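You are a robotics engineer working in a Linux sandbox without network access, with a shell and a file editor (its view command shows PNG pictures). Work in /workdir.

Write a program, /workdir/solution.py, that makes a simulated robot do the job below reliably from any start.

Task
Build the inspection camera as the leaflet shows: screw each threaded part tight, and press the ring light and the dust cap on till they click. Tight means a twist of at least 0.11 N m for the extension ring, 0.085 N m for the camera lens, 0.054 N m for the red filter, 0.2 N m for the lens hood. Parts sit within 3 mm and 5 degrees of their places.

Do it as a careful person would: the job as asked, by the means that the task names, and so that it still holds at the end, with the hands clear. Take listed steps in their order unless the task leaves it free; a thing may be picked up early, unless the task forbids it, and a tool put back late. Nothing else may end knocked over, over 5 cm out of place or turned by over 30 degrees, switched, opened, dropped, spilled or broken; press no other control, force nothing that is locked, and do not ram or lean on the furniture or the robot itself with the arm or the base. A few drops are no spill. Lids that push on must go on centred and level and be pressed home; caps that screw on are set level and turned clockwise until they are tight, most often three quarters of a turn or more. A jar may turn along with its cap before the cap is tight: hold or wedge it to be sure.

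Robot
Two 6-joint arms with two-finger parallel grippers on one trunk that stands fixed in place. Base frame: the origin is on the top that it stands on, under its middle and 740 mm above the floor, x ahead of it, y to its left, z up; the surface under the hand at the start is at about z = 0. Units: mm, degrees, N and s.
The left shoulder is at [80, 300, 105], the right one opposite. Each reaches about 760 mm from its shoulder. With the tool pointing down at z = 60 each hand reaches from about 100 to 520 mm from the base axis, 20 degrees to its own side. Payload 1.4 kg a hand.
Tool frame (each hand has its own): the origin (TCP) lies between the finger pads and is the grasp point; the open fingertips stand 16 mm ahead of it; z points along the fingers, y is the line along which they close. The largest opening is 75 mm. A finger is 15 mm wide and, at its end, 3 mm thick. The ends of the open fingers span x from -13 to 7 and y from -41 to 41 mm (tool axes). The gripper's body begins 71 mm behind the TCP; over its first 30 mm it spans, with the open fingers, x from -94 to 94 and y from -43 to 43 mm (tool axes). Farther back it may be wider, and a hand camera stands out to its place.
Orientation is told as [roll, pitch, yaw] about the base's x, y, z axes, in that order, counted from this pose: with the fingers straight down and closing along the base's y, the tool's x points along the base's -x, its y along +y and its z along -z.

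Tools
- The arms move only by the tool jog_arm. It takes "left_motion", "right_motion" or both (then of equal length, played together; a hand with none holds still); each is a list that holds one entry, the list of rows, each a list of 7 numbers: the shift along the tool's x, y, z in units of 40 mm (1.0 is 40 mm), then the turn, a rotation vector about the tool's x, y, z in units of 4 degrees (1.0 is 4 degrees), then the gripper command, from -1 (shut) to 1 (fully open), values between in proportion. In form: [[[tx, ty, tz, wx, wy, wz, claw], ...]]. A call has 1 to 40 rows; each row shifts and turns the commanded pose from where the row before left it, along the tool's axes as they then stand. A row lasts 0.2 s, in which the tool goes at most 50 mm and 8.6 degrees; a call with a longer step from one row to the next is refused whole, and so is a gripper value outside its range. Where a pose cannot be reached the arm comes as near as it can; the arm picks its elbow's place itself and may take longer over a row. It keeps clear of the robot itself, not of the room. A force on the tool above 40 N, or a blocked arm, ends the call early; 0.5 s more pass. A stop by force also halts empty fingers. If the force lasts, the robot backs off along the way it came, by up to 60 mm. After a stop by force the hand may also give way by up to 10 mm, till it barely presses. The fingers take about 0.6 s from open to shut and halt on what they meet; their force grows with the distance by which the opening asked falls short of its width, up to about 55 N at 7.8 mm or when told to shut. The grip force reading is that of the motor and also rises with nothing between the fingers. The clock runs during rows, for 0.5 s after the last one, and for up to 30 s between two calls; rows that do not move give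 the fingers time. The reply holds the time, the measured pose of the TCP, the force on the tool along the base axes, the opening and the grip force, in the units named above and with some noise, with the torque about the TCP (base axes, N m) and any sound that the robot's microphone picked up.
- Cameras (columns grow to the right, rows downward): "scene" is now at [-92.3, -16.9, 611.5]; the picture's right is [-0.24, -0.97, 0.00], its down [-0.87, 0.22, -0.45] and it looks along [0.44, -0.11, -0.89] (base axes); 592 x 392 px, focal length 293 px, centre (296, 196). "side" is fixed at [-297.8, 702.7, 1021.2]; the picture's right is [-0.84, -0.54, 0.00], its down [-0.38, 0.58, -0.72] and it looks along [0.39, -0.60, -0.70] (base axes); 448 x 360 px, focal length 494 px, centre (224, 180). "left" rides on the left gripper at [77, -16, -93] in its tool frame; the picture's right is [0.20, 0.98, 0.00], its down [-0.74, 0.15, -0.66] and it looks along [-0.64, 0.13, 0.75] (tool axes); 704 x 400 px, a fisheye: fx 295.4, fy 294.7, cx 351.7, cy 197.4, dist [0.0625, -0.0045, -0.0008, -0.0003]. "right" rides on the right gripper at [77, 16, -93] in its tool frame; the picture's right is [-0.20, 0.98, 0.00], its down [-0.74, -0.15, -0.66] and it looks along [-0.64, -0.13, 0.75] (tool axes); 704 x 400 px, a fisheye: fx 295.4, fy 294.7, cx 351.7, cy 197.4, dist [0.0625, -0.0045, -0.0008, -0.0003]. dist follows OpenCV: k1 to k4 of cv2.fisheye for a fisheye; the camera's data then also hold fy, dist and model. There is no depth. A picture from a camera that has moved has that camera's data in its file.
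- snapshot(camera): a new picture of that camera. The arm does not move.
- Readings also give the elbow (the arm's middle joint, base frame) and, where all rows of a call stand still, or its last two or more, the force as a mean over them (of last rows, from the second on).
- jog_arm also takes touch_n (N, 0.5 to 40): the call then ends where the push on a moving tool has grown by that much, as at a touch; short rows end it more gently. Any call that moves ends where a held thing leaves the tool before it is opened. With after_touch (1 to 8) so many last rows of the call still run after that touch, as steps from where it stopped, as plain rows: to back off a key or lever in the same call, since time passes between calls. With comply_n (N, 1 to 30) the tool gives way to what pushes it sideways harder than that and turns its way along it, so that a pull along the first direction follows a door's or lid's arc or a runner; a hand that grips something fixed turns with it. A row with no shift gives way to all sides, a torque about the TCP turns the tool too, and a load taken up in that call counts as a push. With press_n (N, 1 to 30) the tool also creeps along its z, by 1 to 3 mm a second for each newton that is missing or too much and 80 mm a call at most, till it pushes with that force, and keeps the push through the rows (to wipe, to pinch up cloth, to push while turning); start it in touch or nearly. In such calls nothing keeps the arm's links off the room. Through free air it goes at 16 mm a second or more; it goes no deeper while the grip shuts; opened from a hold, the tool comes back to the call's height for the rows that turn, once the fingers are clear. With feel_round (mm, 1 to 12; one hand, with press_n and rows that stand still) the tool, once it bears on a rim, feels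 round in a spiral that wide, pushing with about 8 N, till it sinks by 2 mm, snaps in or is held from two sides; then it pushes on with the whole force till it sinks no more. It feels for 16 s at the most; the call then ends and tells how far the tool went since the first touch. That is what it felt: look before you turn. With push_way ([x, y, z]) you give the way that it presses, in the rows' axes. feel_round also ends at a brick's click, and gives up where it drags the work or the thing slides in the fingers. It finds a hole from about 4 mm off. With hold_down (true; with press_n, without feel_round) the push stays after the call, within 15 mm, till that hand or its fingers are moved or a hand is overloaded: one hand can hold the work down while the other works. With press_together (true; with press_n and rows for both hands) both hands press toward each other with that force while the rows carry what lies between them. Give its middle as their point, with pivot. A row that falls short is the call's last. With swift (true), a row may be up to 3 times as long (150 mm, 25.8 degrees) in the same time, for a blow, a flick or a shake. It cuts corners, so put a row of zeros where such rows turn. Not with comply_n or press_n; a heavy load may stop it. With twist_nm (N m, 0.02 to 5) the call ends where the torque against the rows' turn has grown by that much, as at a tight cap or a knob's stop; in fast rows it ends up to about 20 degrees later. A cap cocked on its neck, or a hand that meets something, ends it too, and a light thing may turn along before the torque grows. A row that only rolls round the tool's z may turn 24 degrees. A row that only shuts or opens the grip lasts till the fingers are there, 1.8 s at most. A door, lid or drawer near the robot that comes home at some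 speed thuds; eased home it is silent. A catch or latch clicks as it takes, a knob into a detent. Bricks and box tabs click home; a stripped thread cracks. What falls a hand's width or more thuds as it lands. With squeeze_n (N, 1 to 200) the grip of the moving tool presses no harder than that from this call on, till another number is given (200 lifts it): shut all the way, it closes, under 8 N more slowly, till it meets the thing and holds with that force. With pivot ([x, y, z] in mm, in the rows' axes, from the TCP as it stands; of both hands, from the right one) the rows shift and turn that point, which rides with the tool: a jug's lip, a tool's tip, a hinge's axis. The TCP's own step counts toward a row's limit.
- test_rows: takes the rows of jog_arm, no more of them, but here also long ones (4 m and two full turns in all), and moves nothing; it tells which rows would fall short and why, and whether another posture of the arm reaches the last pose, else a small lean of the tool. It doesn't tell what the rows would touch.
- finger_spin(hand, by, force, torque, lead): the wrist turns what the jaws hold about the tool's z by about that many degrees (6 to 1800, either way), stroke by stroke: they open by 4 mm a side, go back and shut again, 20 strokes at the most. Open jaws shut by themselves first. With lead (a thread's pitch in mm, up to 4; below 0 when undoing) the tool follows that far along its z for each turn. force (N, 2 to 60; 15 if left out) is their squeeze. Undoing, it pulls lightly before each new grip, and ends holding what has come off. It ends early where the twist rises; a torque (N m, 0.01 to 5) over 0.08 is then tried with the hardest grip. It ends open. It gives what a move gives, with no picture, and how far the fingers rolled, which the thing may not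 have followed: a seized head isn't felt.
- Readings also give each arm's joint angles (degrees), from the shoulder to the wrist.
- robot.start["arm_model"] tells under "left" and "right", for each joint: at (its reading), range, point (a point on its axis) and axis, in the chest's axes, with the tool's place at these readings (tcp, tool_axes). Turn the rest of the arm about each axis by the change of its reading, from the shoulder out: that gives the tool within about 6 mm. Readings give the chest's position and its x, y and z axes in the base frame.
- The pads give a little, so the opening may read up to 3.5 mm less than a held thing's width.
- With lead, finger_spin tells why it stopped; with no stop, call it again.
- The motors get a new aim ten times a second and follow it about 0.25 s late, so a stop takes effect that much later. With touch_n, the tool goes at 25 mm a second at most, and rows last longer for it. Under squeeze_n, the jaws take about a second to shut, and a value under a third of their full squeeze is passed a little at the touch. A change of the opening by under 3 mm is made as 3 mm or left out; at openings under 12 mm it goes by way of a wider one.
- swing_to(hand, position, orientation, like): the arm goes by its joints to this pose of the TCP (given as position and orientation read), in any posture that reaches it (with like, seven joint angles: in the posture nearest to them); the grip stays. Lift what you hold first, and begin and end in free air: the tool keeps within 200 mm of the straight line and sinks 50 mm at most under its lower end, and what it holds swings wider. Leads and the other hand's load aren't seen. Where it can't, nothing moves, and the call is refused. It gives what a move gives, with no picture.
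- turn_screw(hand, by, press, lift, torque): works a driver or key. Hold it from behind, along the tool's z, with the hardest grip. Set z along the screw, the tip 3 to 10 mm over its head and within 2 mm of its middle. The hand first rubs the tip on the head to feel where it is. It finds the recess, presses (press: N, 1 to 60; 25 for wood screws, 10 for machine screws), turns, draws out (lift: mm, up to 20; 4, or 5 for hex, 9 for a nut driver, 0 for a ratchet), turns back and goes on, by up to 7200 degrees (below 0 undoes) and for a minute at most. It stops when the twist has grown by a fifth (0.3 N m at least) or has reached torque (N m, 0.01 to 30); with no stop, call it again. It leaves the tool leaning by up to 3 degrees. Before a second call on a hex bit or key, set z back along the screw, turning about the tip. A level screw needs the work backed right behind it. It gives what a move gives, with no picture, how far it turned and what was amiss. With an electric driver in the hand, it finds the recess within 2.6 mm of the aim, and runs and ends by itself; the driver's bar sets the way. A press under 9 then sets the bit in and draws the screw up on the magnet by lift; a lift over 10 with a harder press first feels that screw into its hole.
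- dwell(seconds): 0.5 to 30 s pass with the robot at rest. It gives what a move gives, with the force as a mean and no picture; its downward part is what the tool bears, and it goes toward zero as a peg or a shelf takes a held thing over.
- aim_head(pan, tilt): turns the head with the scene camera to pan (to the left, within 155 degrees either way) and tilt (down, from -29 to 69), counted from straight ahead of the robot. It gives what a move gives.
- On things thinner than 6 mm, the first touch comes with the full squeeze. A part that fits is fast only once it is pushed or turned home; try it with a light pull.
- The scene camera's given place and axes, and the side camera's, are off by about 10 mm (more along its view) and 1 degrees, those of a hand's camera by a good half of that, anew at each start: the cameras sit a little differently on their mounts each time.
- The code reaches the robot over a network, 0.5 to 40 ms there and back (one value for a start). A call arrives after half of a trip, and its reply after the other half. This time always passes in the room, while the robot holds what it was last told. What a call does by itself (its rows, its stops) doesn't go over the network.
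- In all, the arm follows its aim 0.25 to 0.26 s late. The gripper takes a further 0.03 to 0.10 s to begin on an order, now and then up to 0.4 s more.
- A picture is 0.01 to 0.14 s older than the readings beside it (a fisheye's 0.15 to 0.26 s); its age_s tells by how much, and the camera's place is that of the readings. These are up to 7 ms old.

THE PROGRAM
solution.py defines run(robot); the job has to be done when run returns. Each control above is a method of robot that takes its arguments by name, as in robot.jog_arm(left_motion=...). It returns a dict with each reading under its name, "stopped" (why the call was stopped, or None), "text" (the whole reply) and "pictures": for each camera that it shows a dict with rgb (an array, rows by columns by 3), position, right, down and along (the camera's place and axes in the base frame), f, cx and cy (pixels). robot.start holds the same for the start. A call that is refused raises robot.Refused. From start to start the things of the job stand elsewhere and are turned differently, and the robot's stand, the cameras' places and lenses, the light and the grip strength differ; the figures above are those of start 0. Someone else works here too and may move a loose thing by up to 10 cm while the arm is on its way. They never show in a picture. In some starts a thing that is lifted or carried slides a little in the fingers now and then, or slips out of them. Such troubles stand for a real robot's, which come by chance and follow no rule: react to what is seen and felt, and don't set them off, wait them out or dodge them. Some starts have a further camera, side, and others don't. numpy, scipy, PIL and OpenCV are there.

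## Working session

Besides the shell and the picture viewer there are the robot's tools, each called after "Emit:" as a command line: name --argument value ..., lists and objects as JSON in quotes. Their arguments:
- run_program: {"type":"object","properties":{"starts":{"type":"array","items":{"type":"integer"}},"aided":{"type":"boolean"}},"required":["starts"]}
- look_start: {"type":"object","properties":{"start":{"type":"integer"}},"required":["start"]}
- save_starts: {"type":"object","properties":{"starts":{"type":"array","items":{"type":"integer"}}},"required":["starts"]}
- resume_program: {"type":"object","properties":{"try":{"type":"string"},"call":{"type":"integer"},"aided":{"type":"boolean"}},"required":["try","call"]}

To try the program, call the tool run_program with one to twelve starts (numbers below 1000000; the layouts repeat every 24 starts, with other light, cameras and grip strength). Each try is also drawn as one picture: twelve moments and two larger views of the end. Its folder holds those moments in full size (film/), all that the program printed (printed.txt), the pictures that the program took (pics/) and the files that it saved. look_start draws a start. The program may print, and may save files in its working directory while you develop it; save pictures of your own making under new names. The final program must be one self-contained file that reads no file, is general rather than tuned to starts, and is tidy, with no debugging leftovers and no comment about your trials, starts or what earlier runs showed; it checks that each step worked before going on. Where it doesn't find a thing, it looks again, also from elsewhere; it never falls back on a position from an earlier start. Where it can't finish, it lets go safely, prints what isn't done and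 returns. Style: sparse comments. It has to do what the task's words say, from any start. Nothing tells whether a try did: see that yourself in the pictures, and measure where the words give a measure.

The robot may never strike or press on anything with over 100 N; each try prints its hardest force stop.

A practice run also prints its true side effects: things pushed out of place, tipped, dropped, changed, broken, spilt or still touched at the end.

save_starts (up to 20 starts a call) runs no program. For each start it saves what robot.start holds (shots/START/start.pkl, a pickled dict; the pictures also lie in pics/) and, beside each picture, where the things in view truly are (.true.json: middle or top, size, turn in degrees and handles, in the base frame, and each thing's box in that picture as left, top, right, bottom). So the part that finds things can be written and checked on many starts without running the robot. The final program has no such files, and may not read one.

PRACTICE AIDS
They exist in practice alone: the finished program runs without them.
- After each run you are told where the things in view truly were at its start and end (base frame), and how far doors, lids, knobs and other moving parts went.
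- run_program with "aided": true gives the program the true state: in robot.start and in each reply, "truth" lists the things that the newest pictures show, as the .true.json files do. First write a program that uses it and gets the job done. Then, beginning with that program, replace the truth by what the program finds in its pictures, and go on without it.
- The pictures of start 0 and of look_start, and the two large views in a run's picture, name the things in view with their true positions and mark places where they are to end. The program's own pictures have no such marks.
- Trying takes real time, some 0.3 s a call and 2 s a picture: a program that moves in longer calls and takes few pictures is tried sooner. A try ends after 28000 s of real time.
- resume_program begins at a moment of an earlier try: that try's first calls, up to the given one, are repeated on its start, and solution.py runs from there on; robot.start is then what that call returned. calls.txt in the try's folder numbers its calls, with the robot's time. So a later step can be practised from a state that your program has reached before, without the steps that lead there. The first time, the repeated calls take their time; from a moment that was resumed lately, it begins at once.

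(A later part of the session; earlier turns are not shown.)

```bash
cd /workdir; cat src/b_vision.py src/c_parts.py
```

```text
# ---------------------------------------------------------------- pictures

CHANNELS = {'yellow': (0.5, 0.5, -1), 'red': (1, -0.5, -0.5), 'blue': (0, -1.4, 1.4),
            'pale': (1, 0, 0), 'dark': (0, -0.6, -0.4), 'grey': (1.6, -0.8, -0.4)}


class Picture:
    def __init__(self, data):
        self.rgb = np.asarray(data['rgb'], np.float32)
        self.focal = np.array([data['f'], data.get('fy', data['f'])])
        self.centre = np.array([data['cx'], data['cy']])
        self.dist = data.get('dist') if data.get('model') == 'fisheye' else None
        axes = np.column_stack([data['right'], data['down'], data['along']])
        self.given = pose(data['position'], Rotation.from_matrix(axes).as_matrix())
        self.usable = np.zeros(self.rgb.shape[:2], np.uint8)
        self.usable[4:-4, 4:-4] = 1
        if self.dist is not None:
            rows, columns = np.indices(self.usable.shape)
            self.usable[np.hypot(columns - self.centre[0], rows - self.centre[1]) > 1.12 * data['f']] = 0
        self.channels = {}

    def project(self, points):
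        """Pixels of points given in the camera's frame."""
        xy, z = points[..., :2], points[..., 2:]
        if self.dist is None:
            return xy / np.maximum(z, 1.0) * self.focal + self.centre
        r = np.maximum(length(xy), 1e-9)[..., None]
        angle = np.arctan2(r, z)
        angle = angle * np.polyval([*self.dist[::-1], 1], angle * angle)
        return xy / r * angle * self.focal + self.centre

    def channel(self, name):
        if name not in self.channels:
            self.channels[name] = cv2.GaussianBlur(self.rgb @ np.float32(CHANNELS[name]), (0, 0), 0.8)
        return self.channels[name]

    def sample(self, names, pixels):
        """Values at pixels[i, j], taken from the channel names[i]."""
        values = np.zeros(pixels.shape[:2], np.float32)
        for name in set(names):
            values[names == name] = cv2.remap(self.channel(name), pixels[names == name].astype(np.float32),
                                              None, cv2.INTER_CUBIC, borderMode=cv2.BORDER_REPLICATE)
        return values

    def shows(self, pixels):
        height, width = self.usable.shape
        index = np.rint(pixels).astype(int)
        return self.usable[index[..., 1].clip(0, height - 1), index[..., 0].clip(0, width - 1)] > 0


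class Outline:
    """Points on a thing's edges, each with its tangent and the side on which its channel falls."""

    def __init__(self, pieces):
        self.points = np.vstack([p[0] for p in pieces])
        self.tangents, self.falls = (np.vstack([np.broadcast_to(p[k], p[0].shape) for p in pieces])
                                     for k in (1, 2))
        self.channels = np.concatenate([np.full(len(p[0]), p[3]) for p in pieces])

    def keep(self, chosen):
        self.points, self.tangents = self.points[chosen], self.tangents[chosen]
        self.falls, self.channels = self.falls[chosen], self.channels[chosen]
        return self

    def drawn(self, picture, T):
        """Pixels and their normals, which point to the falling side."""
        pixels, ahead, aside = (picture.project(apply(T, self.points + 0.1 * step))
                                for step in (0, self.tangents, self.falls))
        normals = unit((ahead - pixels)[:, ::-1] * [1, -1])
        return pixels, normals * np.sign(((aside - pixels) * normals).sum(1))[:, None]


def line(start, end, falls, channel, spacing=1.2):
    start, end = np.array(start, float), np.array(end, float)
    count = max(1, int(length(end - start) / spacing))
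    return start + np.outer((np.arange(count) + 0.5) / count, end - start), unit(end - start), falls, channel


def circle(eye, radius, z, arc, outward, channel):
    """The 'near' or 'far' arc of a circle about z as seen from eye, or 'all' of it."""
    graze = np.arccos(min(1.0, radius / max(length(eye[:2]), 1e-6)))
    start, end = {'near': (-graze, graze), 'far': (graze, 2 * np.pi - graze), 'all': (0, 2 * np.pi)}[arc]
    count = max(1, int((end - start) * radius / 1.2))
    angles = np.radians(heading(eye)) + start + (end - start) * (np.arange(count) + 0.5) / count
    radial = np.column_stack([np.cos(angles), np.sin(angles), np.zeros(count)])
    return radial * radius + z * UP, np.cross(UP, radial), radial * outward, channel


def flanks(eye, radius, bottom, top, channel):
    graze = np.degrees(np.arccos(min(1.0, radius / max(length(eye[:2]), 1e-6))))
    radials = [rz(heading(eye) + side * graze)[:, 0] for side in (-1, 1)]
    return [line(r * radius + bottom * UP, r * radius + top * UP, r, channel) for r in radials]


def box(eye, half, top, corner, channel):
    """Silhouette of a square block with rounded upright edges."""
    pieces = []
    for k in range(4):
        out, along = rz(90 * k)[:, 0], rz(90 * k)[:, 1]
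        facing = eye @ out > half
        middle = out * half + (0.7 if facing else top) * UP
        pieces.append(line(middle - along * (half - 4), middle + along * (half - 4), out, channel))
        if facing != (eye @ along > half):
            foot = (out + along) * (half - corner)
            across = unit(np.cross(UP, eye - foot))
            across = across * np.sign(across @ foot)
            foot = foot + across * corner
            pieces.append(line(foot + 3 * UP, foot + (top - 3) * UP, across, channel))
    return pieces


def behind_cylinder(points, eye, radius, bottom, top):
    """Which points an upright solid cylinder hides from eye, all in the cylinder's frame."""
    ray = eye - points
    low, high = (np.clip((z - points[:, 2]) / ray[:, 2], 0, 1) for z in (bottom, top))
    nearest = -(points[:, :2] * ray[:, :2]).sum(1) / np.maximum((ray[:, :2] ** 2).sum(1), 1e-9)
    along = np.clip(nearest, low, high)[:, None]
    return (high > low) & (length(points[:, :2] + along * ray[:, :2]) < radius)


def find_edges(picture, outline, T, span):
    """Nearest strong edge across each outline point: its pixel, normal and strength."""
    pixels, normals = outline.drawn(picture, T)
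    steps = np.arange(-span - 1, span + 1.01, 0.5)
    profile = picture.sample(outline.channels, pixels[:, None] + steps[:, None] * normals[:, None])
    fall = profile[:, :-2] - profile[:, 2:]
    before, here, after = fall[:, :-2], fall[:, 1:-1], fall[:, 2:]
    peaks = here * ((here >= before) & (here > after))
    best = np.arange(len(pixels)), np.argmax(peaks * np.exp(-0.5 * (steps[2:-2] / span) ** 2), 1)
    bend = np.maximum(2 * here[best] - before[best] - after[best], 1e-6)
    shift = steps[2:-2][best[1]] + np.clip(0.25 * (after[best] - before[best]) / bend, -0.25, 0.25)
    return pixels + shift[:, None] * normals, normals, np.maximum(peaks[best], 0)


class Fit:
    """Pose of a thing in a camera's frame, from its edges. model(T) gives its outline at T."""

    def __init__(self, picture, model, guess, leeway, spans=(6, 5, 4, 3, 2, 2)):
        self.pose, self.support, self.count = guess, 0.0, 0
        self.information = np.zeros((6, 6))
        prior, moved = np.diag(1.0 / np.square(leeway)), np.zeros(6)
        for span in spans:
            outline = model(self.pose)
            outline.keep(picture.shows(picture.project(apply(self.pose, outline.points))))
            self.count = len(outline.points)
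            if self.count < 15:
                self.support = 0.0
                return
            edges, normals, strength = find_edges(picture, outline, self.pose, span)

            def misses(T):
                return ((edges - picture.project(apply(T, outline.points))) * normals).sum(1)

            miss = misses(self.pose)
            slopes = np.column_stack([(miss - misses(self.pose @ nudge(d * 0.01))) / 0.01 for d in np.eye(6)])
            step = np.zeros(6)
            for _ in range(5):
                weight = np.clip(strength / 8, 0, 1) ** 2 / (1 + ((miss - slopes @ step) / (0.4 * span)) ** 2) ** 2
                self.information = slopes.T @ (slopes * weight[:, None]) / 0.6 ** 2
                step = np.linalg.solve(self.information + prior, slopes.T @ (weight * miss) / 0.6 ** 2 - prior @ moved)
            self.pose, moved = self.pose @ nudge(step), moved + step
            self.support = np.mean((np.abs(misses(self.pose)) < 1.0) & (strength > 2.5))


def search(picture, model, guess, radius, yaws=(0,)):
    """Best match of a thing that has slid up to radius from guess on its own ground plane."""
    step = max(1.0, 1.8 * length(guess[:3, 3]) / picture.focal[0])
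    grid = np.arange(-np.ceil(radius / step), np.ceil(radius / step) + 1) * step
    shifts = np.array([(x, y, 0) for x in grid for y in grid if np.hypot(x, y) <= radius + step])
    best_score, best = -np.inf, guess
    for yaw in yaws:
        T = guess @ pose(axes=rz(yaw))
        outline = model(T)
        outline.keep(slice(None, None, max(1, len(outline.points) // 60)))
        if len(outline.points) < 10:
            continue
        normals = 1.5 * outline.drawn(picture, T)[1][:, None]
        pixels = picture.project(apply(T, outline.points[:, None] + shifts))
        fall = picture.sample(outline.channels, pixels - normals) - picture.sample(outline.channels, pixels + normals)
        scores = (np.tanh(fall / 20) * picture.shows(pixels)).mean(0)
        if scores.max() > best_score:
            best_score, best = scores.max(), T @ pose(shifts[scores.argmax()])
    return best



# ---------------------------------------------------------------- the parts

@dataclass(eq=False)
class Part:
    name: str
    radius: float
    height: float
    grip: float         # height of the fingertips over its foot
    seat: float         # height of its foot in the finished camera
    edges: tuple        # (arc, radius, z, outward, channel) or ('flanks', radius, bottom, top, channel)
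    solids: tuple       # (radius, bottom, top)
    twist: float = 0.0
    clicks: bool = False

    @property
    def width(self):
        return 2 * (self.solids[-1][0] if self.solids else self.radius)

    @property
    def reach(self):
        return self.radius if self.solids else 1.42 * self.radius

    def pieces(self, eye):
        found = []
        for kind, radius, z, more, channel in self.edges:
            if kind == 'box':
                found += box(eye, radius, z, more, channel)
            elif kind == 'flanks':
                found += flanks(eye, radius, z, more, channel)
            else:
                found.append(circle(eye, radius, z, kind, more, channel))
        return found


BODY = Part('camera body', 28, 48, 27, 0,
            (('box', 27.3, 40.4, 2, 'blue'), ('far', 18.1, 47.6, -1, 'blue'),
             ('near', 17.9, 47.4, 1, 'pale'), ('near', 13.4, 47.7, -1, 'pale')), ())
EXTENSION = Part('extension ring', 15.5, 16, 6.5, 44,
                 (('far', 15.6, 15.8, 1, 'yellow'), ('near', 14.9, 3.3, 1, 'yellow'),
                  ('flanks', 15.5, 5, 15, 'yellow')), ((15.5, 4, 16),), twist=0.11)
LENS = Part('camera lens', 16, 38, 20, 56,
            (('far', 15.7, 37, 1, 'dark'), ('near', 15.9, 4.6, 1, 'dark'),
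             ('flanks', 16.3, 6, 30, 'dark')), ((16, 4, 38),), twist=0.085)
FILTER = Part('red filter', 16, 12, 5, 91,
              (('far', 16, 11.8, 1, 'red'), ('near', 16, 3.4, 1, 'dark'), ('flanks', 15.9, 4, 11, 'red'),
               ('near', 16.2, 10.9, 1, 'red')), ((16, 3, 12),), twist=0.054)
LIGHT = Part('ring light', 27, 58, 14, 42,
             (('far', 26.9, 58.1, 1, 'grey'), ('near', 26.9, 57.4, 1, 'grey'), ('near', 25.4, 58.4, -1, 'pale'),
              ('far', 25.2, 56.8, -1, 'pale')), ((27, 0, 58),), clicks=True)
DIFFUSER = Part('diffuser ring', 24.4, 12, 6, 95,
                (('far', 24.4, 11.9, 1, 'pale'), ('near', 24.3, 0.3, 1, 'pale'), ('flanks', 24.2, 1, 11, 'pale'),
                 ('near', 17.6, 11.6, -1, 'pale')), ((24.4, 0, 12),))
HOOD = Part('lens hood', 29, 21, 7, 95,
            (('far', 29.3, 20.5, 1, 'dark'), ('near', 29, 0.3, 1, 'dark'), ('flanks', 29.5, 1, 20, 'dark'),
             ('near', 21.5, 19.7, -1, 'dark')), ((29, 0, 21),), twist=0.2)
CAP = Part('dust cap', 26, 20, 8.5, 112,
           (('far', 26, 6.5, 1, 'yellow'), ('near', 25.9, 5.2, 1, 'yellow')), ((26, 4, 7), (11, 7, 20)), clicks=True)
PARTS = (BODY, EXTENSION, LENS, FILTER, LIGHT, DIFFUSER, HOOD, CAP)

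FINGERTIP = 16.7
FINGER_EDGE = np.array([[7.24, 20.25, -41.22], [7.27, 7.58, -10.72], [7.32, 2.68, 16.94], [6.6, 0.13, 16.65],
                        [-3.57, 0.05, 16.6], [-16.29, 0.11, 2.87], [-24.38, 0.62, -6.12], [-40.29, 0.06, -18.31]])
FINGER_ROOT = np.array([[-94, 0, -65], [8, 0, -70], [8, 32, -70], [8, 28, -58]])
MOUNT = {'left': (77.55, -16.17, -93.14, -34.35, -27.95, 74.69),
         'right': (77.52, 16.06, -93.26, -29.49, -36.24, 96.81)}


def on_finger(points, opening, side):
    return (points + [0, opening / 2, 0]) * [1, side, 1]


def finger_outline(opening):
    pieces = []
    for side in (-1, 1):
        corners = on_finger(FINGER_EDGE, opening, side)
        for k, falls in enumerate([(0, side, 0)] * 2 + [(1, 0, 1)] + [(0, -side, 0)] * 4):
            pieces.append(line(corners[k], corners[k + 1], np.array(falls), 'dark'))
    return Outline(pieces)


def mask_fingers(picture, mount, opening):
    for side in (-1, 1):
        corners = on_finger(np.vstack([FINGER_EDGE, FINGER_ROOT]), opening, side)
        border = np.vstack([np.linspace(a, b, 5) for a, b in zip(corners, np.roll(corners, -1, 0))])
        pixels = np.rint(picture.project(apply(inverse(mount), border))).astype(np.int32)
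        cv2.fillPoly(picture.usable, [pixels], 0)
        cv2.polylines(picture.usable, [pixels], True, 0, 9)
    picture.usable[305:] = 0


def stack_outline(stack, T, blockers=()):
    """Visible edges of [(part, height)] on one axis at T; blockers are other [(part, pose)] in view."""
    eye, pieces = inverse(T)[:3, 3], []
    for part, height in stack:
        for points, tangents, falls, channel in part.pieces(eye - height * UP):
            points = points + height * UP
            seen = np.ones(len(points), bool)
            for other, level in stack:
                for radius, bottom, top in other.solids[other is part:]:
                    if other is part or PARTS.index(other) > PARTS.index(part) or other is LIGHT and part is DIFFUSER:
                        seen &= ~behind_cylinder(points, eye, radius + 1.5, level + bottom - 1, level + top + 1)
            pieces.append((points[seen], np.broadcast_to(tangents, points.shape)[seen],
                           np.broadcast_to(falls, points.shape)[seen], channel))
    outline = Outline(pieces)
    for other, at in blockers:
        points = apply(inverse(at) @ T, outline.points)
        for radius, bottom, top in other.solids or ((38, 0, other.height),):
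            hidden = behind_cylinder(points, inverse(at)[:3, 3], radius + 2, bottom - 1, top + 1)
            outline.keep(~hidden)
            points = points[~hidden]
    return outline
```

```bash
cd /workdir; cat src/d_belief.py src/d_spotting.py src/e_arm.py
```

```text
# ---------------------------------------------------------------- estimation

def gap(a, b):
    """The nudge that takes pose a to pose b."""
    T = inverse(a) @ b
    return np.r_[T[:3, 3], np.degrees(cv2.Rodrigues(T[:3, :3])[0].ravel())]


class Belief:
    """Kalman filter over unknowns of six numbers each: a small change of a reference pose."""

    def __init__(self):
        self.slots, self.references = {}, {}
        self.mean, self.covariance = np.zeros(0), np.zeros((0, 0))

    def reset(self, key, spread, reference=np.eye(4), mean=0.0):
        if key not in self.slots:
            self.slots[key] = np.arange(6) + len(self.mean)
            self.mean, self.covariance = np.pad(self.mean, (0, 6)), np.pad(self.covariance, (0, 6))
        self.references[key] = reference
        self.forget(key, np.ones(6), mean, spread)

    def forget(self, key, share, mean, spread):
        slot = self.slots[key]
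        self.mean[slot] += share * (mean - self.mean[slot])
        self.covariance[slot] *= (1 - share)[:, None]
        self.covariance[:, slot] *= 1 - share
        self.loosen(key, np.sqrt(1 - (1 - share) ** 2) * spread)

    def loosen(self, key, spread):
        self.covariance[self.slots[key], self.slots[key]] += np.square(spread)

    def numbers(self, key):
        return self.mean[self.slots[key]]

    def pose(self, key):
        return self.references[key] @ nudge(self.numbers(key))

    def slopes(self, function, keys):
        value, slopes = function(), np.zeros((6, len(self.mean)))
        for index in np.concatenate([self.slots[key] for key in keys]):
            self.mean[index] += 0.01
            slopes[:, index] = gap(value, function()) / 0.01
            self.mean[index] -= 0.01
        return value, slopes

    def spread(self, function, keys):
        slopes = self.slopes(function, keys)[1]
        return np.sqrt(np.diag(slopes @ self.covariance @ slopes.T))

    def derive(self, key, function, keys, kept, spread):
        """Makes key the pose that function gives; kept says which of its errors carry over."""
        value, slopes = self.slopes(function, keys)
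        change = np.eye(len(self.mean))
        change[self.slots[key]] = slopes * np.array(kept)[:, None]
        self.covariance = change @ self.covariance @ change.T
        self.references[key], self.mean[self.slots[key]] = value, 0.0
        self.loosen(key, spread)

    def observe(self, function, keys, seen, information, bias, gate=30.0):
        """Takes in a sighting of the pose that function gives, unless it is too surprising."""
        weight = np.linalg.solve(np.eye(6) + information @ bias, information)
        before = self.mean.copy()
        for _ in range(3):
            value, slopes = self.slopes(function, keys)
            miss = slopes @ (self.mean - before) - gap(seen, value)
            trust = np.linalg.solve(np.eye(6) + weight @ slopes @ self.covariance @ slopes.T, weight)
            gain = self.covariance @ slopes.T @ trust
            step = before + gain @ miss - self.mean
            self.mean = self.mean + step
            if np.abs(step).max() < 0.3:
                break
        self.surprise = miss @ trust @ miss
        if self.surprise > gate:
            self.mean = before
            return False
        self.covariance = self.covariance - gain @ slopes @ self.covariance
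        self.covariance = (self.covariance + self.covariance.T) / 2
        return True


def sighting_bias(T, radius):
    """Covariance of the errors that all edges of a thing seen at T share."""
    eye = inverse(T)[:3, 3]
    distance = length(eye)
    bias = np.diag(np.square([0.002 * distance] * 3 + [1.2, 1.2, 0.4]))
    bias[:3, :3] += np.outer(eye, eye) * (0.003 + 0.0006 * distance / radius) ** 2
    return bias


# ---------------------------------------------------------------- spotting things on the mat

TABLE = np.stack(np.meshgrid(np.arange(-110, 570, 2.0), np.arange(-570, 500, 2.0), 0.0, indexing='ij'), -1)[:, :, 0]
# Each part from above: the least score, a height, the radius of bare mat round it, and rings (inner, outer, colour).
RINGS = {BODY: (0.4, 45, None, (21, 26, 'blue'), (14, 17, 'grey')),
         EXTENSION: (0.25, 10, 25, (11, 15, 'yellow')),
         CAP: (0.4, 7, 34, (0, 14, 'yellow'), (18, 23, 'yellow')),
         FILTER: (0.18, 9, 25, (12, 15, 'red')),
         DIFFUSER: (0.3, 10, 34, (18, 23, 'white'), (0, 10, 'mat')),
         HOOD: (0.42, 15, 40, (23, 28, 'dark'), (0, 10, 'mat')),
         LIGHT: (0.35, 57, 34, (0, 14, 'dim'), (20, 26, 'grey')),
         LENS: (0.4, 20, 35, (7, 14, 'dark'))}


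def colour_maps(picture):
    rgb = cv2.GaussianBlur(picture.rgb, (0, 0), 0.5) + 4
    red, blue = rgb[..., 0] / rgb[..., 1], rgb[..., 2] / rgb[..., 1]
    teal = (np.abs(red - 0.72) < 0.14) & (np.abs(blue - 0.97) < 0.14)
    rgb = rgb / (np.median(rgb[teal], 0) if teal.any() else 255)
    red, light, blue = rgb[..., 0] / rgb[..., 1], rgb[..., 1], rgb[..., 2] / rgb[..., 1]

    def ramp(values, start, end):
        return np.clip((values - start) / (end - start), 0, 1).astype(np.float32)

    plain = ramp(np.abs(blue - 1), 0.3, 0.17)
    mat = ramp(np.abs(red - 1), 0.22, 0.12) * plain * ramp(light, 0.25, 0.4)
    grey = ramp(red, 1.08, 1.2) * ramp(red, 1.8, 1.6) * plain
    return {'mat': mat, 'dark': ramp(light, 0.85, 0.6) * (1 - mat) * ramp(red, 2.0, 1.7) * ramp(blue, 2.0, 1.5),
            'dim': ramp(light, 0.8, 0.55), 'grey': grey * ramp(light, 0.4, 0.65), 'white': grey * ramp(light, 1.0, 1.3),
            'yellow': ramp(blue, 0.8, 0.6) * ramp(red, 1.2, 1.4), 'blue': ramp(blue, 1.2, 1.45),
            'red': ramp(red, 1.6, 2.2) * ramp(blue, 0.65, 0.85)}


def from_above(colour, picture, camera, height):
    pixels = picture.project(apply(inverse(camera), TABLE + height * UP)).astype(np.float32)
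    return cv2.remap(colour * picture.usable, pixels, None, cv2.INTER_LINEAR)


def share(plan, kernel):
    return np.maximum(cv2.filter2D(plan, -1, (kernel / kernel.sum()).astype(np.float32)), 0)


def spot(colours, picture, camera, part, allowed):
    """The place on the table that looks most like part, or None."""
    least, height, bare, *rings = RINGS[part]
    radius, score = 2 * np.hypot(*np.mgrid[-22:23, -22:23]), allowed
    if bare:
        score = score * share(from_above(colours['mat'], picture, camera, height), np.abs(radius - bare) <= 3) ** 3
    for inner, outer, colour in rings:
        score = score * share(from_above(colours[colour], picture, camera, height), (radius >= inner) & (radius <= outer))
    log('spot', part.name, score.max())
    return TABLE[np.unravel_index(score.argmax(), score.shape)] if score.max() > least else None


def drum(place, radius, height):
    return np.array([place + rz(angle) @ [radius, 0, z] for angle in range(0, 360, 20) for z in (0, height)])


def paint_out(colours, picture, camera, points):
    """Makes the picture show bare mat where these points are."""
    points = apply(inverse(camera), points)
    if points[:, 2].min() > 5:
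        hull = cv2.convexHull(np.rint(picture.project(points)).astype(np.int32))
        for name, colour in colours.items():
            cv2.fillConvexPoly(colour, hull, float(name == 'mat'))


def spot_leaflet(colours, picture, camera):
    """The middle of the leaflet's lower edge, with x pointing away from the robot."""
    mat, paper = (from_above(colours[name], picture, camera, 0) for name in ('mat', 'grey'))
    offsets, matches = 2.0 * np.moveaxis(np.mgrid[-50:51, -120:121], 0, -1), []
    for yaw in range(-15, 16, 3):
        x, y = np.moveaxis(offsets @ rz(yaw)[:2, :2], -1, 0)
        score = (share(mat, (np.abs(x + 10) < 10) & (np.abs(y) < 210)) * (TABLE[..., 0] > 340)
                 * share(paper, (np.abs(x - 10) < 10) & (np.abs(y) < 215)))
        matches.append((score.max(), pose(TABLE[np.unravel_index(score.argmax(), score.shape)], rz(yaw))))
    return max(matches, key=lambda match: match[0])


# ---------------------------------------------------------------- one arm

FRICTION = np.array([0.33, 1.15, 0.85, 1.0, 1.03, 0.95])  # degrees that a joint trails its aim
SAG = np.array([0, 0.15, 0.15, 0, 0, 0])
STIFFNESS = np.array([80, 80, 80, 10, 10, 10.0])          # N m per radian
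LAG = np.array([0.3, 0.3, 0.3, 0.75, 0.75, 0.75])         # rows
PLAY = np.array([0.19, 0.06, 0.02, 0.05, 0.1, 0.06])
WIDEST = 75.0


class Trouble(Exception):
    pass


class Lost(Trouble):
    def __init__(self, part):
        super().__init__(f'the {part.name} is not where it was')
        self.part = part


def read_pose(reply, hand):
    axes = Rotation.from_euler('xyz', reply[hand + '_orientation'], degrees=True).as_matrix()
    return pose(reply[hand + '_position'], axes @ DOWN)


def friction(way):
    return FRICTION * way - SAG


def between(a, b, step, turn=7.0):
    """Poses from a (left out) to b."""
    shift, spin = b[:3, 3] - a[:3, 3], gap(a, b)[3:]
    count = int(max(length(shift) / step, length(spin) / turn)) + 1
    return [pose(a[:3, 3] + shift * k / count, a[:3, :3] @ rotation(spin * k / count)) for k in range(1, count + 1)]


class Arm:
    """Moves by true tool poses; the belief holds how these differ from the readings."""

    def __init__(self, robot, belief, hand):
        self.robot, self.belief, self.hand = robot, belief, hand
        self.foot = np.array([60, 300 * SIDE[hand], 0])
        self.keys = self.offsets, self.play, self.base, self.flange, self.mount = [(hand, k) for k in range(5)]
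        belief.reset(self.offsets, [0.5, 0.6, 0.7, 2.5, 2.5, 2.5], mean=np.array([0, 0.7, 0, 0, 0, 0]))
        belief.reset(self.play, PLAY)
        belief.reset(self.base, [9, 6, 3, 0.4, 0.4, 0.1], pose(self.foot, ry(-0.65)))
        belief.reset(self.flange, [1.2, 1.2, 1.2, 0.4, 0.4, 0.4], nudge([-1.4, 0, -2, 0.2, -0.4, 0]))
        belief.reset(self.mount, [4, 4, 7, 0.6, 0.6, 0.6], nudge(MOUNT[hand]))
        start = read_pose(robot.start, hand)
        self.given_mount = inverse(start) @ Picture(robot.start['pictures'][hand]).given
        self.q, self.aim, self.width, self.holding = joints_for(hand, start), None, WIDEST, None
        self.read(robot.start)

    def read(self, reply):
        self.reply, self.opening = reply, reply[self.hand + '_opening']
        self.note(read_pose(reply, self.hand))

    def note(self, reading):
        q = joints_for(self.hand, reading)
        moved = np.clip((np.abs(q - self.q) - 0.06) / (2 * PLAY), 0, 1)
        way = np.sign(q - self.q) if self.aim is None else np.clip((self.aim - q) / 0.25, -1, 1)
        self.belief.forget(self.play, moved, -PLAY * way, 0.6 * PLAY)
        self.q = q

    def tool(self, q=None):
        belief = self.belief
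        q = (self.q if q is None else q) + belief.numbers(self.offsets) + belief.numbers(self.play)
        return belief.pose(self.base) @ pose(-self.foot) @ forward(self.hand, q) @ belief.pose(self.flange)

    def camera(self):
        return self.tool() @ self.belief.pose(self.mount)

    def joints(self, T):
        belief = self.belief
        T = pose(self.foot) @ inverse(belief.pose(self.base)) @ T @ inverse(belief.pose(self.flange))
        return joints_for(self.hand, T) - belief.numbers(self.offsets) - belief.numbers(self.play)

    def upright(self, position, roll):
        """Tool pointing down, turned by roll from the line that leads from the arm's foot to it."""
        return pose(position, rz(heading(np.asarray(position) - self.foot) + roll) @ DOWN)

    def roll(self, T=None):
        T = self.tool() if T is None else T
        return wrap(heading(-T[:3, 0]) - heading(T[:3, 3] - self.foot))

    def jacobian(self, q, point=(0, 0, 0)):
        T, points, axes = linkage(self.hand, q + self.belief.numbers(self.offsets))
        return np.radians(np.cross(axes, apply(T, point) - points).T)

    def snapshot(self):
        picture = Picture(self.robot.snapshot(camera=self.hand)['pictures'][self.hand])
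        self.note(picture.given @ inverse(self.given_mount))
        return picture

    def swing(self, q):
        T = forward(self.hand, q)
        angles = Rotation.from_matrix(T[:3, :3] @ DOWN).as_euler('xyz', degrees=True)
        self.aim = q
        self.read(self.robot.swing_to(hand=self.hand, position=T[:3, 3].tolist(), orientation=angles.tolist(),
                                      like=np.insert(q, 2, 0).tolist()))

    def send(self, aims, **options):
        """Runs the commanded pose through these joint angles."""
        rows, at = [], forward(self.hand, self.aim)
        for aim in aims:
            self.aim = np.clip(aim, JOINT_LOW + 0.3, JOINT_HIGH - 0.3)
            for T in between(at, forward(self.hand, self.aim), 48, 8.5):
                rows.append((gap(at, T) / [40, 40, 40, 4, 4, 4]).tolist() + [2 * self.width / WIDEST - 1])
                at = T
        for first in range(0, len(rows), 40):
            self.read(self.robot.jog_arm(**{self.hand + '_motion': [rows[first:first + 40]]}, **options))
            stopped = self.reply['stopped']
            if stopped:
                self.aim = self.q
            elif any('out of reach' in key for key in self.reply):
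                self.swing(self.q)
                raise Trouble('a pose was out of reach')
            if self.holding and self.opening < self.holding.width - 5:
                part, self.holding = self.holding, None
                raise Lost(part)
            if stopped:
                return False
        return True

    def pressing(self, q, force, twist=0.0):
        """How far the aim must lie beyond q for a downward force and a clockwise twist."""
        axes = linkage(self.hand, q)[2]
        return -np.degrees((np.degrees(self.jacobian(q)[2]) * force / 1000 + axes[:, 2] * twist) / STIFFNESS)

    def follow(self, poses, push=0.0, rest=3, **options):
        """Leads each joint by its friction and lag, so that the tool itself keeps to the poses."""
        path = np.array([self.joints(T) for T in poses])
        steps = np.diff(np.vstack([self.q, path, path[-1]]), axis=0)
        aims = path + friction(np.clip(steps[:-1] / 0.05, -1, 1)) + LAG * steps[1:]
        aims += [self.pressing(q, force) for q, force in zip(path, np.broadcast_to(push, len(path)))]
        return self.send(list(aims) + [aims[-1]] * rest, **options)

    def move(self, T, step=25.0, **options):
        return self.follow(between(self.tool(), T, step), **options)

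    def turn(self, centre, angle, step, **options):
        """Turns the tool clockwise about the plumb line through centre."""
        T, count = pose(-centre) @ self.tool(), int(abs(angle) / step) + 1
        return self.follow([pose(centre, rz(-angle * k / count)) @ T for k in range(count + 1)], **options)

    def settle(self, T, point=(0, 0, FINGERTIP), across=0.6, along=1.0):
        """Brings a point of the tool to where it lies at T: the height first, then the wrist trims sideways."""
        for _ in range(7):
            miss = apply(T, point) - apply(self.tool(), point)
            change = self.joints(T) - self.q
            if abs(miss[2]) < along and np.abs(change[:3]).max() < 0.7 and abs(change[5]) < 2:
                if length(miss[:2]) < across:
                    return
                change = np.r_[0, 0, 0, np.linalg.solve(self.jacobian(self.q, point)[:2, 3:5], miss[:2]), 0]
            way = np.sign(change) * (np.abs(change) > 0.08)
            aim = self.q + change + friction(way)
            kick = 0.5 * FRICTION * way * (np.abs(change) < 0.6)
            self.send([aim + kick] + [aim] * 3 + [self.q + change + friction(0.5 * way)])

    def grip(self, width, squeeze=200.0):
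        self.width = float(min(width, WIDEST))
        self.send([self.aim] * 2, squeeze_n=float(squeeze))
```

```bash
cd /workdir; cat src/f_bench.py src/g_paths.py
```

```text
# ---------------------------------------------------------------- seeing

SCENE = 'scene'
ON_TABLE = np.array([1, 1, 0, 0, 0, 1.0])


class Bench:
    """What is known of the arms and the parts, kept up to date from pictures."""

    def __init__(self, robot):
        self.robot, self.belief = robot, Belief()
        self.arms = [Arm(robot, self.belief, hand) for hand in SIDE]
        self.stack, self.placed, self.leaflet = [(BODY, 0.0)], [], None
        self.belief.reset(SCENE, [8, 8, 12, 1, 1, 1])

    def place_of(self, part):
        return self.belief.pose(part)[:3, 3]

    def park(self, arm):
        arm.swing(arm.joints(arm.upright([230, 430 * SIDE[arm.hand], 140], 0)))

    def find_fingers(self, arm):
        """Learns where the hand's camera sits from the outline of the fingers."""
        def expected():
            return inverse(self.belief.pose(arm.mount))

        shifts = np.array([(x, y) for x in range(-36, 37, 2) for y in range(-36, 37, 2)])
        for width in (34, WIDEST):
            arm.grip(width)
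            picture, outline, matches = arm.snapshot(), finger_outline(arm.opening), []
            for nearer in (-14, -7, 0, 7, 14):
                T = pose(nearer * UP) @ expected()
                pixels, normals = (a[:, None] for a in outline.drawn(picture, T))
                inner, outer = (picture.sample(outline.channels, pixels + shifts + k * normals) for k in (-3, 3))
                scores = np.tanh((inner - outer) / 20).mean(0)
                matches.append((scores.max(), pose([*shifts[scores.argmax()] * length(T[:3, 3]) / picture.focal, 0]) @ T))
            fit = Fit(picture, lambda T: finger_outline(arm.opening), max(matches, key=lambda m: m[0])[1],
                      [6, 6, 6, 0.6, 0.6, 0.6], (8, 5, 3, 2, 2))
            self.belief.observe(expected, [arm.mount], fit.pose, fit.information / 4,
                                np.diag(np.square([0.15, 0.1, 0.15, 0.3, 0.3, 0.3])), 100)
            log('fingers', fit.support, self.belief.numbers(arm.mount))

    def seen_from(self, arm, part):
        """The pose of part in the arm's camera as a function of the belief, and what it depends on."""
        if part is arm.holding:
            return lambda: inverse(self.belief.pose(arm.mount)) @ self.belief.pose(part), [arm.mount, part]
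        return lambda: inverse(arm.camera()) @ self.belief.pose(part), arm.keys + [part]

    def sight(self, arm, picture, part, reach=0.0):
        """Finds part near where it is believed to be; with reach, it may have slid that far."""
        expected, keys = self.seen_from(arm, part)
        guess = expected()
        others = [(other, self.seen_from(arm, other)[0]()) for other in self.placed if other is not part]
        others += [(upper, T @ pose(height * UP)) for other, T in others if other is BODY for upper, height in self.stack[1:]]
        others = [(other, T) for other, T in others if length(T[:3, 3]) < length(guess[:3, 3]) + 30
                  and unit(T[:3, 3]) @ unit(guess[:3, 3]) > 0.75]

        def model(T):
            return stack_outline(self.stack if part is BODY else [(part, 0.0)], T, others)

        spread = self.belief.spread(expected, keys)
        turns = np.arange(0, min(45.1, 2 * spread[5] + reach), 5) if part is BODY else [0]
        leeway = np.array([3, 3, 3, 2, 2, 3]) + 2 * spread
        fit = Fit(picture, model, guess, leeway, (4, 3, 2, 2))
        if fit.support < 0.9:
            radius = 3 + 3 * spread[:2].max() + reach
            moved = Fit(picture, model, search(picture, model, guess, radius, np.union1d(turns, np.negative(turns))), leeway)
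            if moved.support > fit.support + 0.05:
                fit = moved
        taken = False
        if fit.support > 0.6 and fit.count > 30:
            bias = sighting_bias(fit.pose, part.radius) * (1 + 8 * max(0.0, 0.9 - fit.support)) ** 2
            taken = self.belief.observe(expected, keys, fit.pose, fit.information / 4, bias)
            if reach and not taken:
                self.belief.loosen(part, reach * ON_TABLE * [1, 1, 0, 0, 0, part is BODY])
                taken = self.belief.observe(expected, keys, fit.pose, fit.information / 4, bias, 60)
        log_fit(picture, part, model, fit, taken, self.belief)
        return taken

    def look(self, arm, target, reach=6.0):
        picture = arm.snapshot()
        mask_fingers(picture, self.belief.pose(arm.mount), arm.opening)
        if arm.holding:
            self.sight(arm, picture, arm.holding, 3)
        found = self.sight(arm, picture, target, reach)
        for part in self.placed:
            centre = self.seen_from(arm, part)[0]()[:3, 3]
            if part not in (target, arm.holding) and length(centre) < 290 and picture.shows(picture.project(centre)):
                self.sight(arm, picture, part)
        return found

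    def scan(self, picture, camera, keys, wanted, ruled_out=()):
        """Searches the whole picture for the wanted parts; camera gives its pose from the belief."""
        colours, eye = colour_maps(picture), camera()
        x, y = np.moveaxis(apply(inverse(self.leaflet), TABLE)[..., :2], -1, 0)
        allowed = np.float32(((x < 0) | (np.abs(y) > 250)) & (TABLE[..., 0] > -70) & (np.abs(TABLE[..., 1] + 30) < 500))
        sheet = [(x, y, 0) for x in (-4, 90) for y in np.linspace(-215, 215, 9)]
        paint_out({'mat': colours['mat']}, picture, eye, apply(self.leaflet, sheet))
        paint_out(colours, picture, eye, drum(0 * UP, 50, 55))
        for arm in self.arms:
            paint_out(colours, picture, eye, arm.foot + [(x, y, 0) for x in (-38, 38) for y in (-102, 102)])
            if SCENE in keys:
                paint_out(colours, picture, eye, apply(arm.tool(), hand_points(WIDEST) * 1.2 + 15 * UP))
        for part in sorted(RINGS, key=lambda part: part in wanted):
            if part in wanted:
                free = np.all([length(TABLE - place) > 30 for other, place in ruled_out if other is part], axis=0)
                place = spot(colours, picture, eye, part, allowed * free)
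                if place is None:
                    continue
                self.belief.reset(part, [100, 100, 0.1, 0.05, 0.05, 25 * (part is BODY)], pose(place))
                ray, information = unit(place - eye[:3, 3]), np.zeros((6, 6))
                information[:3, :3] = (np.eye(3) - np.outer(ray, ray)) / 2.5 ** 2
                self.belief.observe(lambda: inverse(camera()) @ self.belief.pose(part), keys + [part],
                                    inverse(eye) @ pose(place), information, np.zeros((6, 6)))
                self.placed.append(part)
            if part in self.placed:
                size = (42, self.top()) if part is BODY else (part.radius + 3, part.height)
                paint_out(colours, picture, eye, drum(self.place_of(part), *size))

    def top(self):
        return max(height + part.height for part, height in self.stack)


# ---------------------------------------------------------------- keeping clear

def hand_points(opening):
    points = [(x, y, z) for x in np.linspace(-94, 94, 9) for y in (-43, 0, 43) for z in (-68, -105)]
    for z, back, thickness in ((FINGERTIP, -4, 3), (3, -16, 5), (-11, -31, 8), (-26, -49, 14), (-41, -66, 20),
                               (-60, -88, 30)):
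        for share in np.linspace(0, 1, 2 + int(-back / 16)):
            points += [(7 + share * (back - 7), side * (opening / 2 + (1 - share) * thickness), z) for side in (-1, 1)]
        points += [(7, side * opening / 2, z) for side in (-1, 1)]
    return np.array(points)


def load_points(part):
    rim = np.array([rz(angle)[:, 0] * part.reach for angle in range(0, 360, 30)] + [0 * UP])
    return np.vstack([hand_points(part.width), rim + (part.grip + FINGERTIP) * UP])


class Space:
    """The free room for one hand, given as points in its tool frame."""

    def __init__(self, bench, arm, points, without=()):
        self.arm, self.points, self.leaflet = arm, points, inverse(bench.leaflet)
        posts = [(0, 0, 50, 55), (0, 0, 36, 105)]
        posts += [(*other.foot[:2], 45, 150) if other is arm else (*other.foot[:2], 60, 450) for other in bench.arms]
        for base in bench.placed:
            if base not in without and base is not arm.holding:
                for part, height in bench.stack if base is BODY else [(base, 0)]:
                    posts.append((*bench.place_of(base)[:2], part.reach, 41 if part is BODY else height + part.height))
        self.posts = np.array(posts, float)

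    def clearance(self, T):
        """Distance from the hand at T to the nearest thing; negative also where the arm can't take T."""
        room = joint_room(self.arm.joints(T)) - 2.5
        if room < 0:
            return room - 100
        points = apply(T, self.points)
        posts = np.maximum(length(points[:, None, :2] - self.posts[:, :2]) - self.posts[:, 2],
                           points[:, 2:] - self.posts[:, 3])
        pole = np.hypot(points[:, 0] + 0.22 * (points[:, 2] - 50), points[:, 1]) - 24
        x, y, z = apply(self.leaflet, points).T
        leaflet = np.maximum(0.45 * z - 0.89 * x - 4, np.abs(y) - 225)
        return min(posts.min(), pole.min(), leaflet.min())

    def least(self, place, heights, rolls):
        return min(self.clearance(self.arm.upright([*place[:2], z], roll)) for z in heights for roll in rolls)

    def leg(self, start, end):
        """Poses between two (x, y, z, roll), on a curve round the arm's foot."""
        a, b = (np.r_[length(s[:2] - self.arm.foot[:2]), heading(s[:2] - self.arm.foot[:2]), s[2:]] for s in (start, end))
        turn = max(abs(b[3] - a[3]), abs(b[3] - a[3] + b[1] - a[1]))
        count = int(max(length(end[:3] - start[:3]) / 20, abs(b[1] - a[1]) / 5, turn / 7)) + 1
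        for radius, bearing, z, roll in np.linspace(a, b, count + 1)[1:]:
            yield self.arm.upright(self.arm.foot + rz(bearing) @ [radius, 0, z], roll)

    def route(self, position, roll):
        """The shortest clear way there among those that rise, cross by at most one stop, and sink."""
        start, end = np.r_[self.arm.tool()[:3, 3], np.clip(self.arm.roll(), -110, 110)], np.r_[position, roll]
        lowest = max(start[2], end[2])
        levels = [lowest] + [z for z in (95, 120, 145, 165) if z > lowest + 8]
        stops = [(x, y, r) for x in range(140, 381, 60) for y in range(-420, 421, 60) for r in (start[3], roll)]
        ways = [[start, end]]
        for z in levels:
            for rise, sink in ((z, z), (z, end[2]), (start[2], z), (start[2], end[2])):
                first, last = np.r_[start[:2], rise, start[3]], np.r_[end[:2], sink, roll]
                ways += [[start, first, last, end]]
                ways += [[start, first, np.r_[x, y, z, r], last, end] for x, y, r in stops]
        ways.sort(key=lambda way: length(np.diff(way, axis=0)).sum())
        ends = min(self.clearance(self.arm.upright(s[:3], s[3])) for s in (start, end))
        for needed in (np.clip(ends - 1, 4, 14), 3):
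            known = {}

            def clear(a, b):
                key = (*a, *b)
                if key not in known:
                    known[key] = all(self.clearance(T) > needed for T in self.leg(a, b))
                return known[key]

            for way in ways:
                legs = [(a, b) for a, b in zip(way, way[1:]) if length(a - b) > 0.5] or [(start, end)]
                if all(clear(a, b) for a, b in legs):
                    return [T for a, b in legs for T in self.leg(a, b)]
        raise Trouble('there is no clear way')
```

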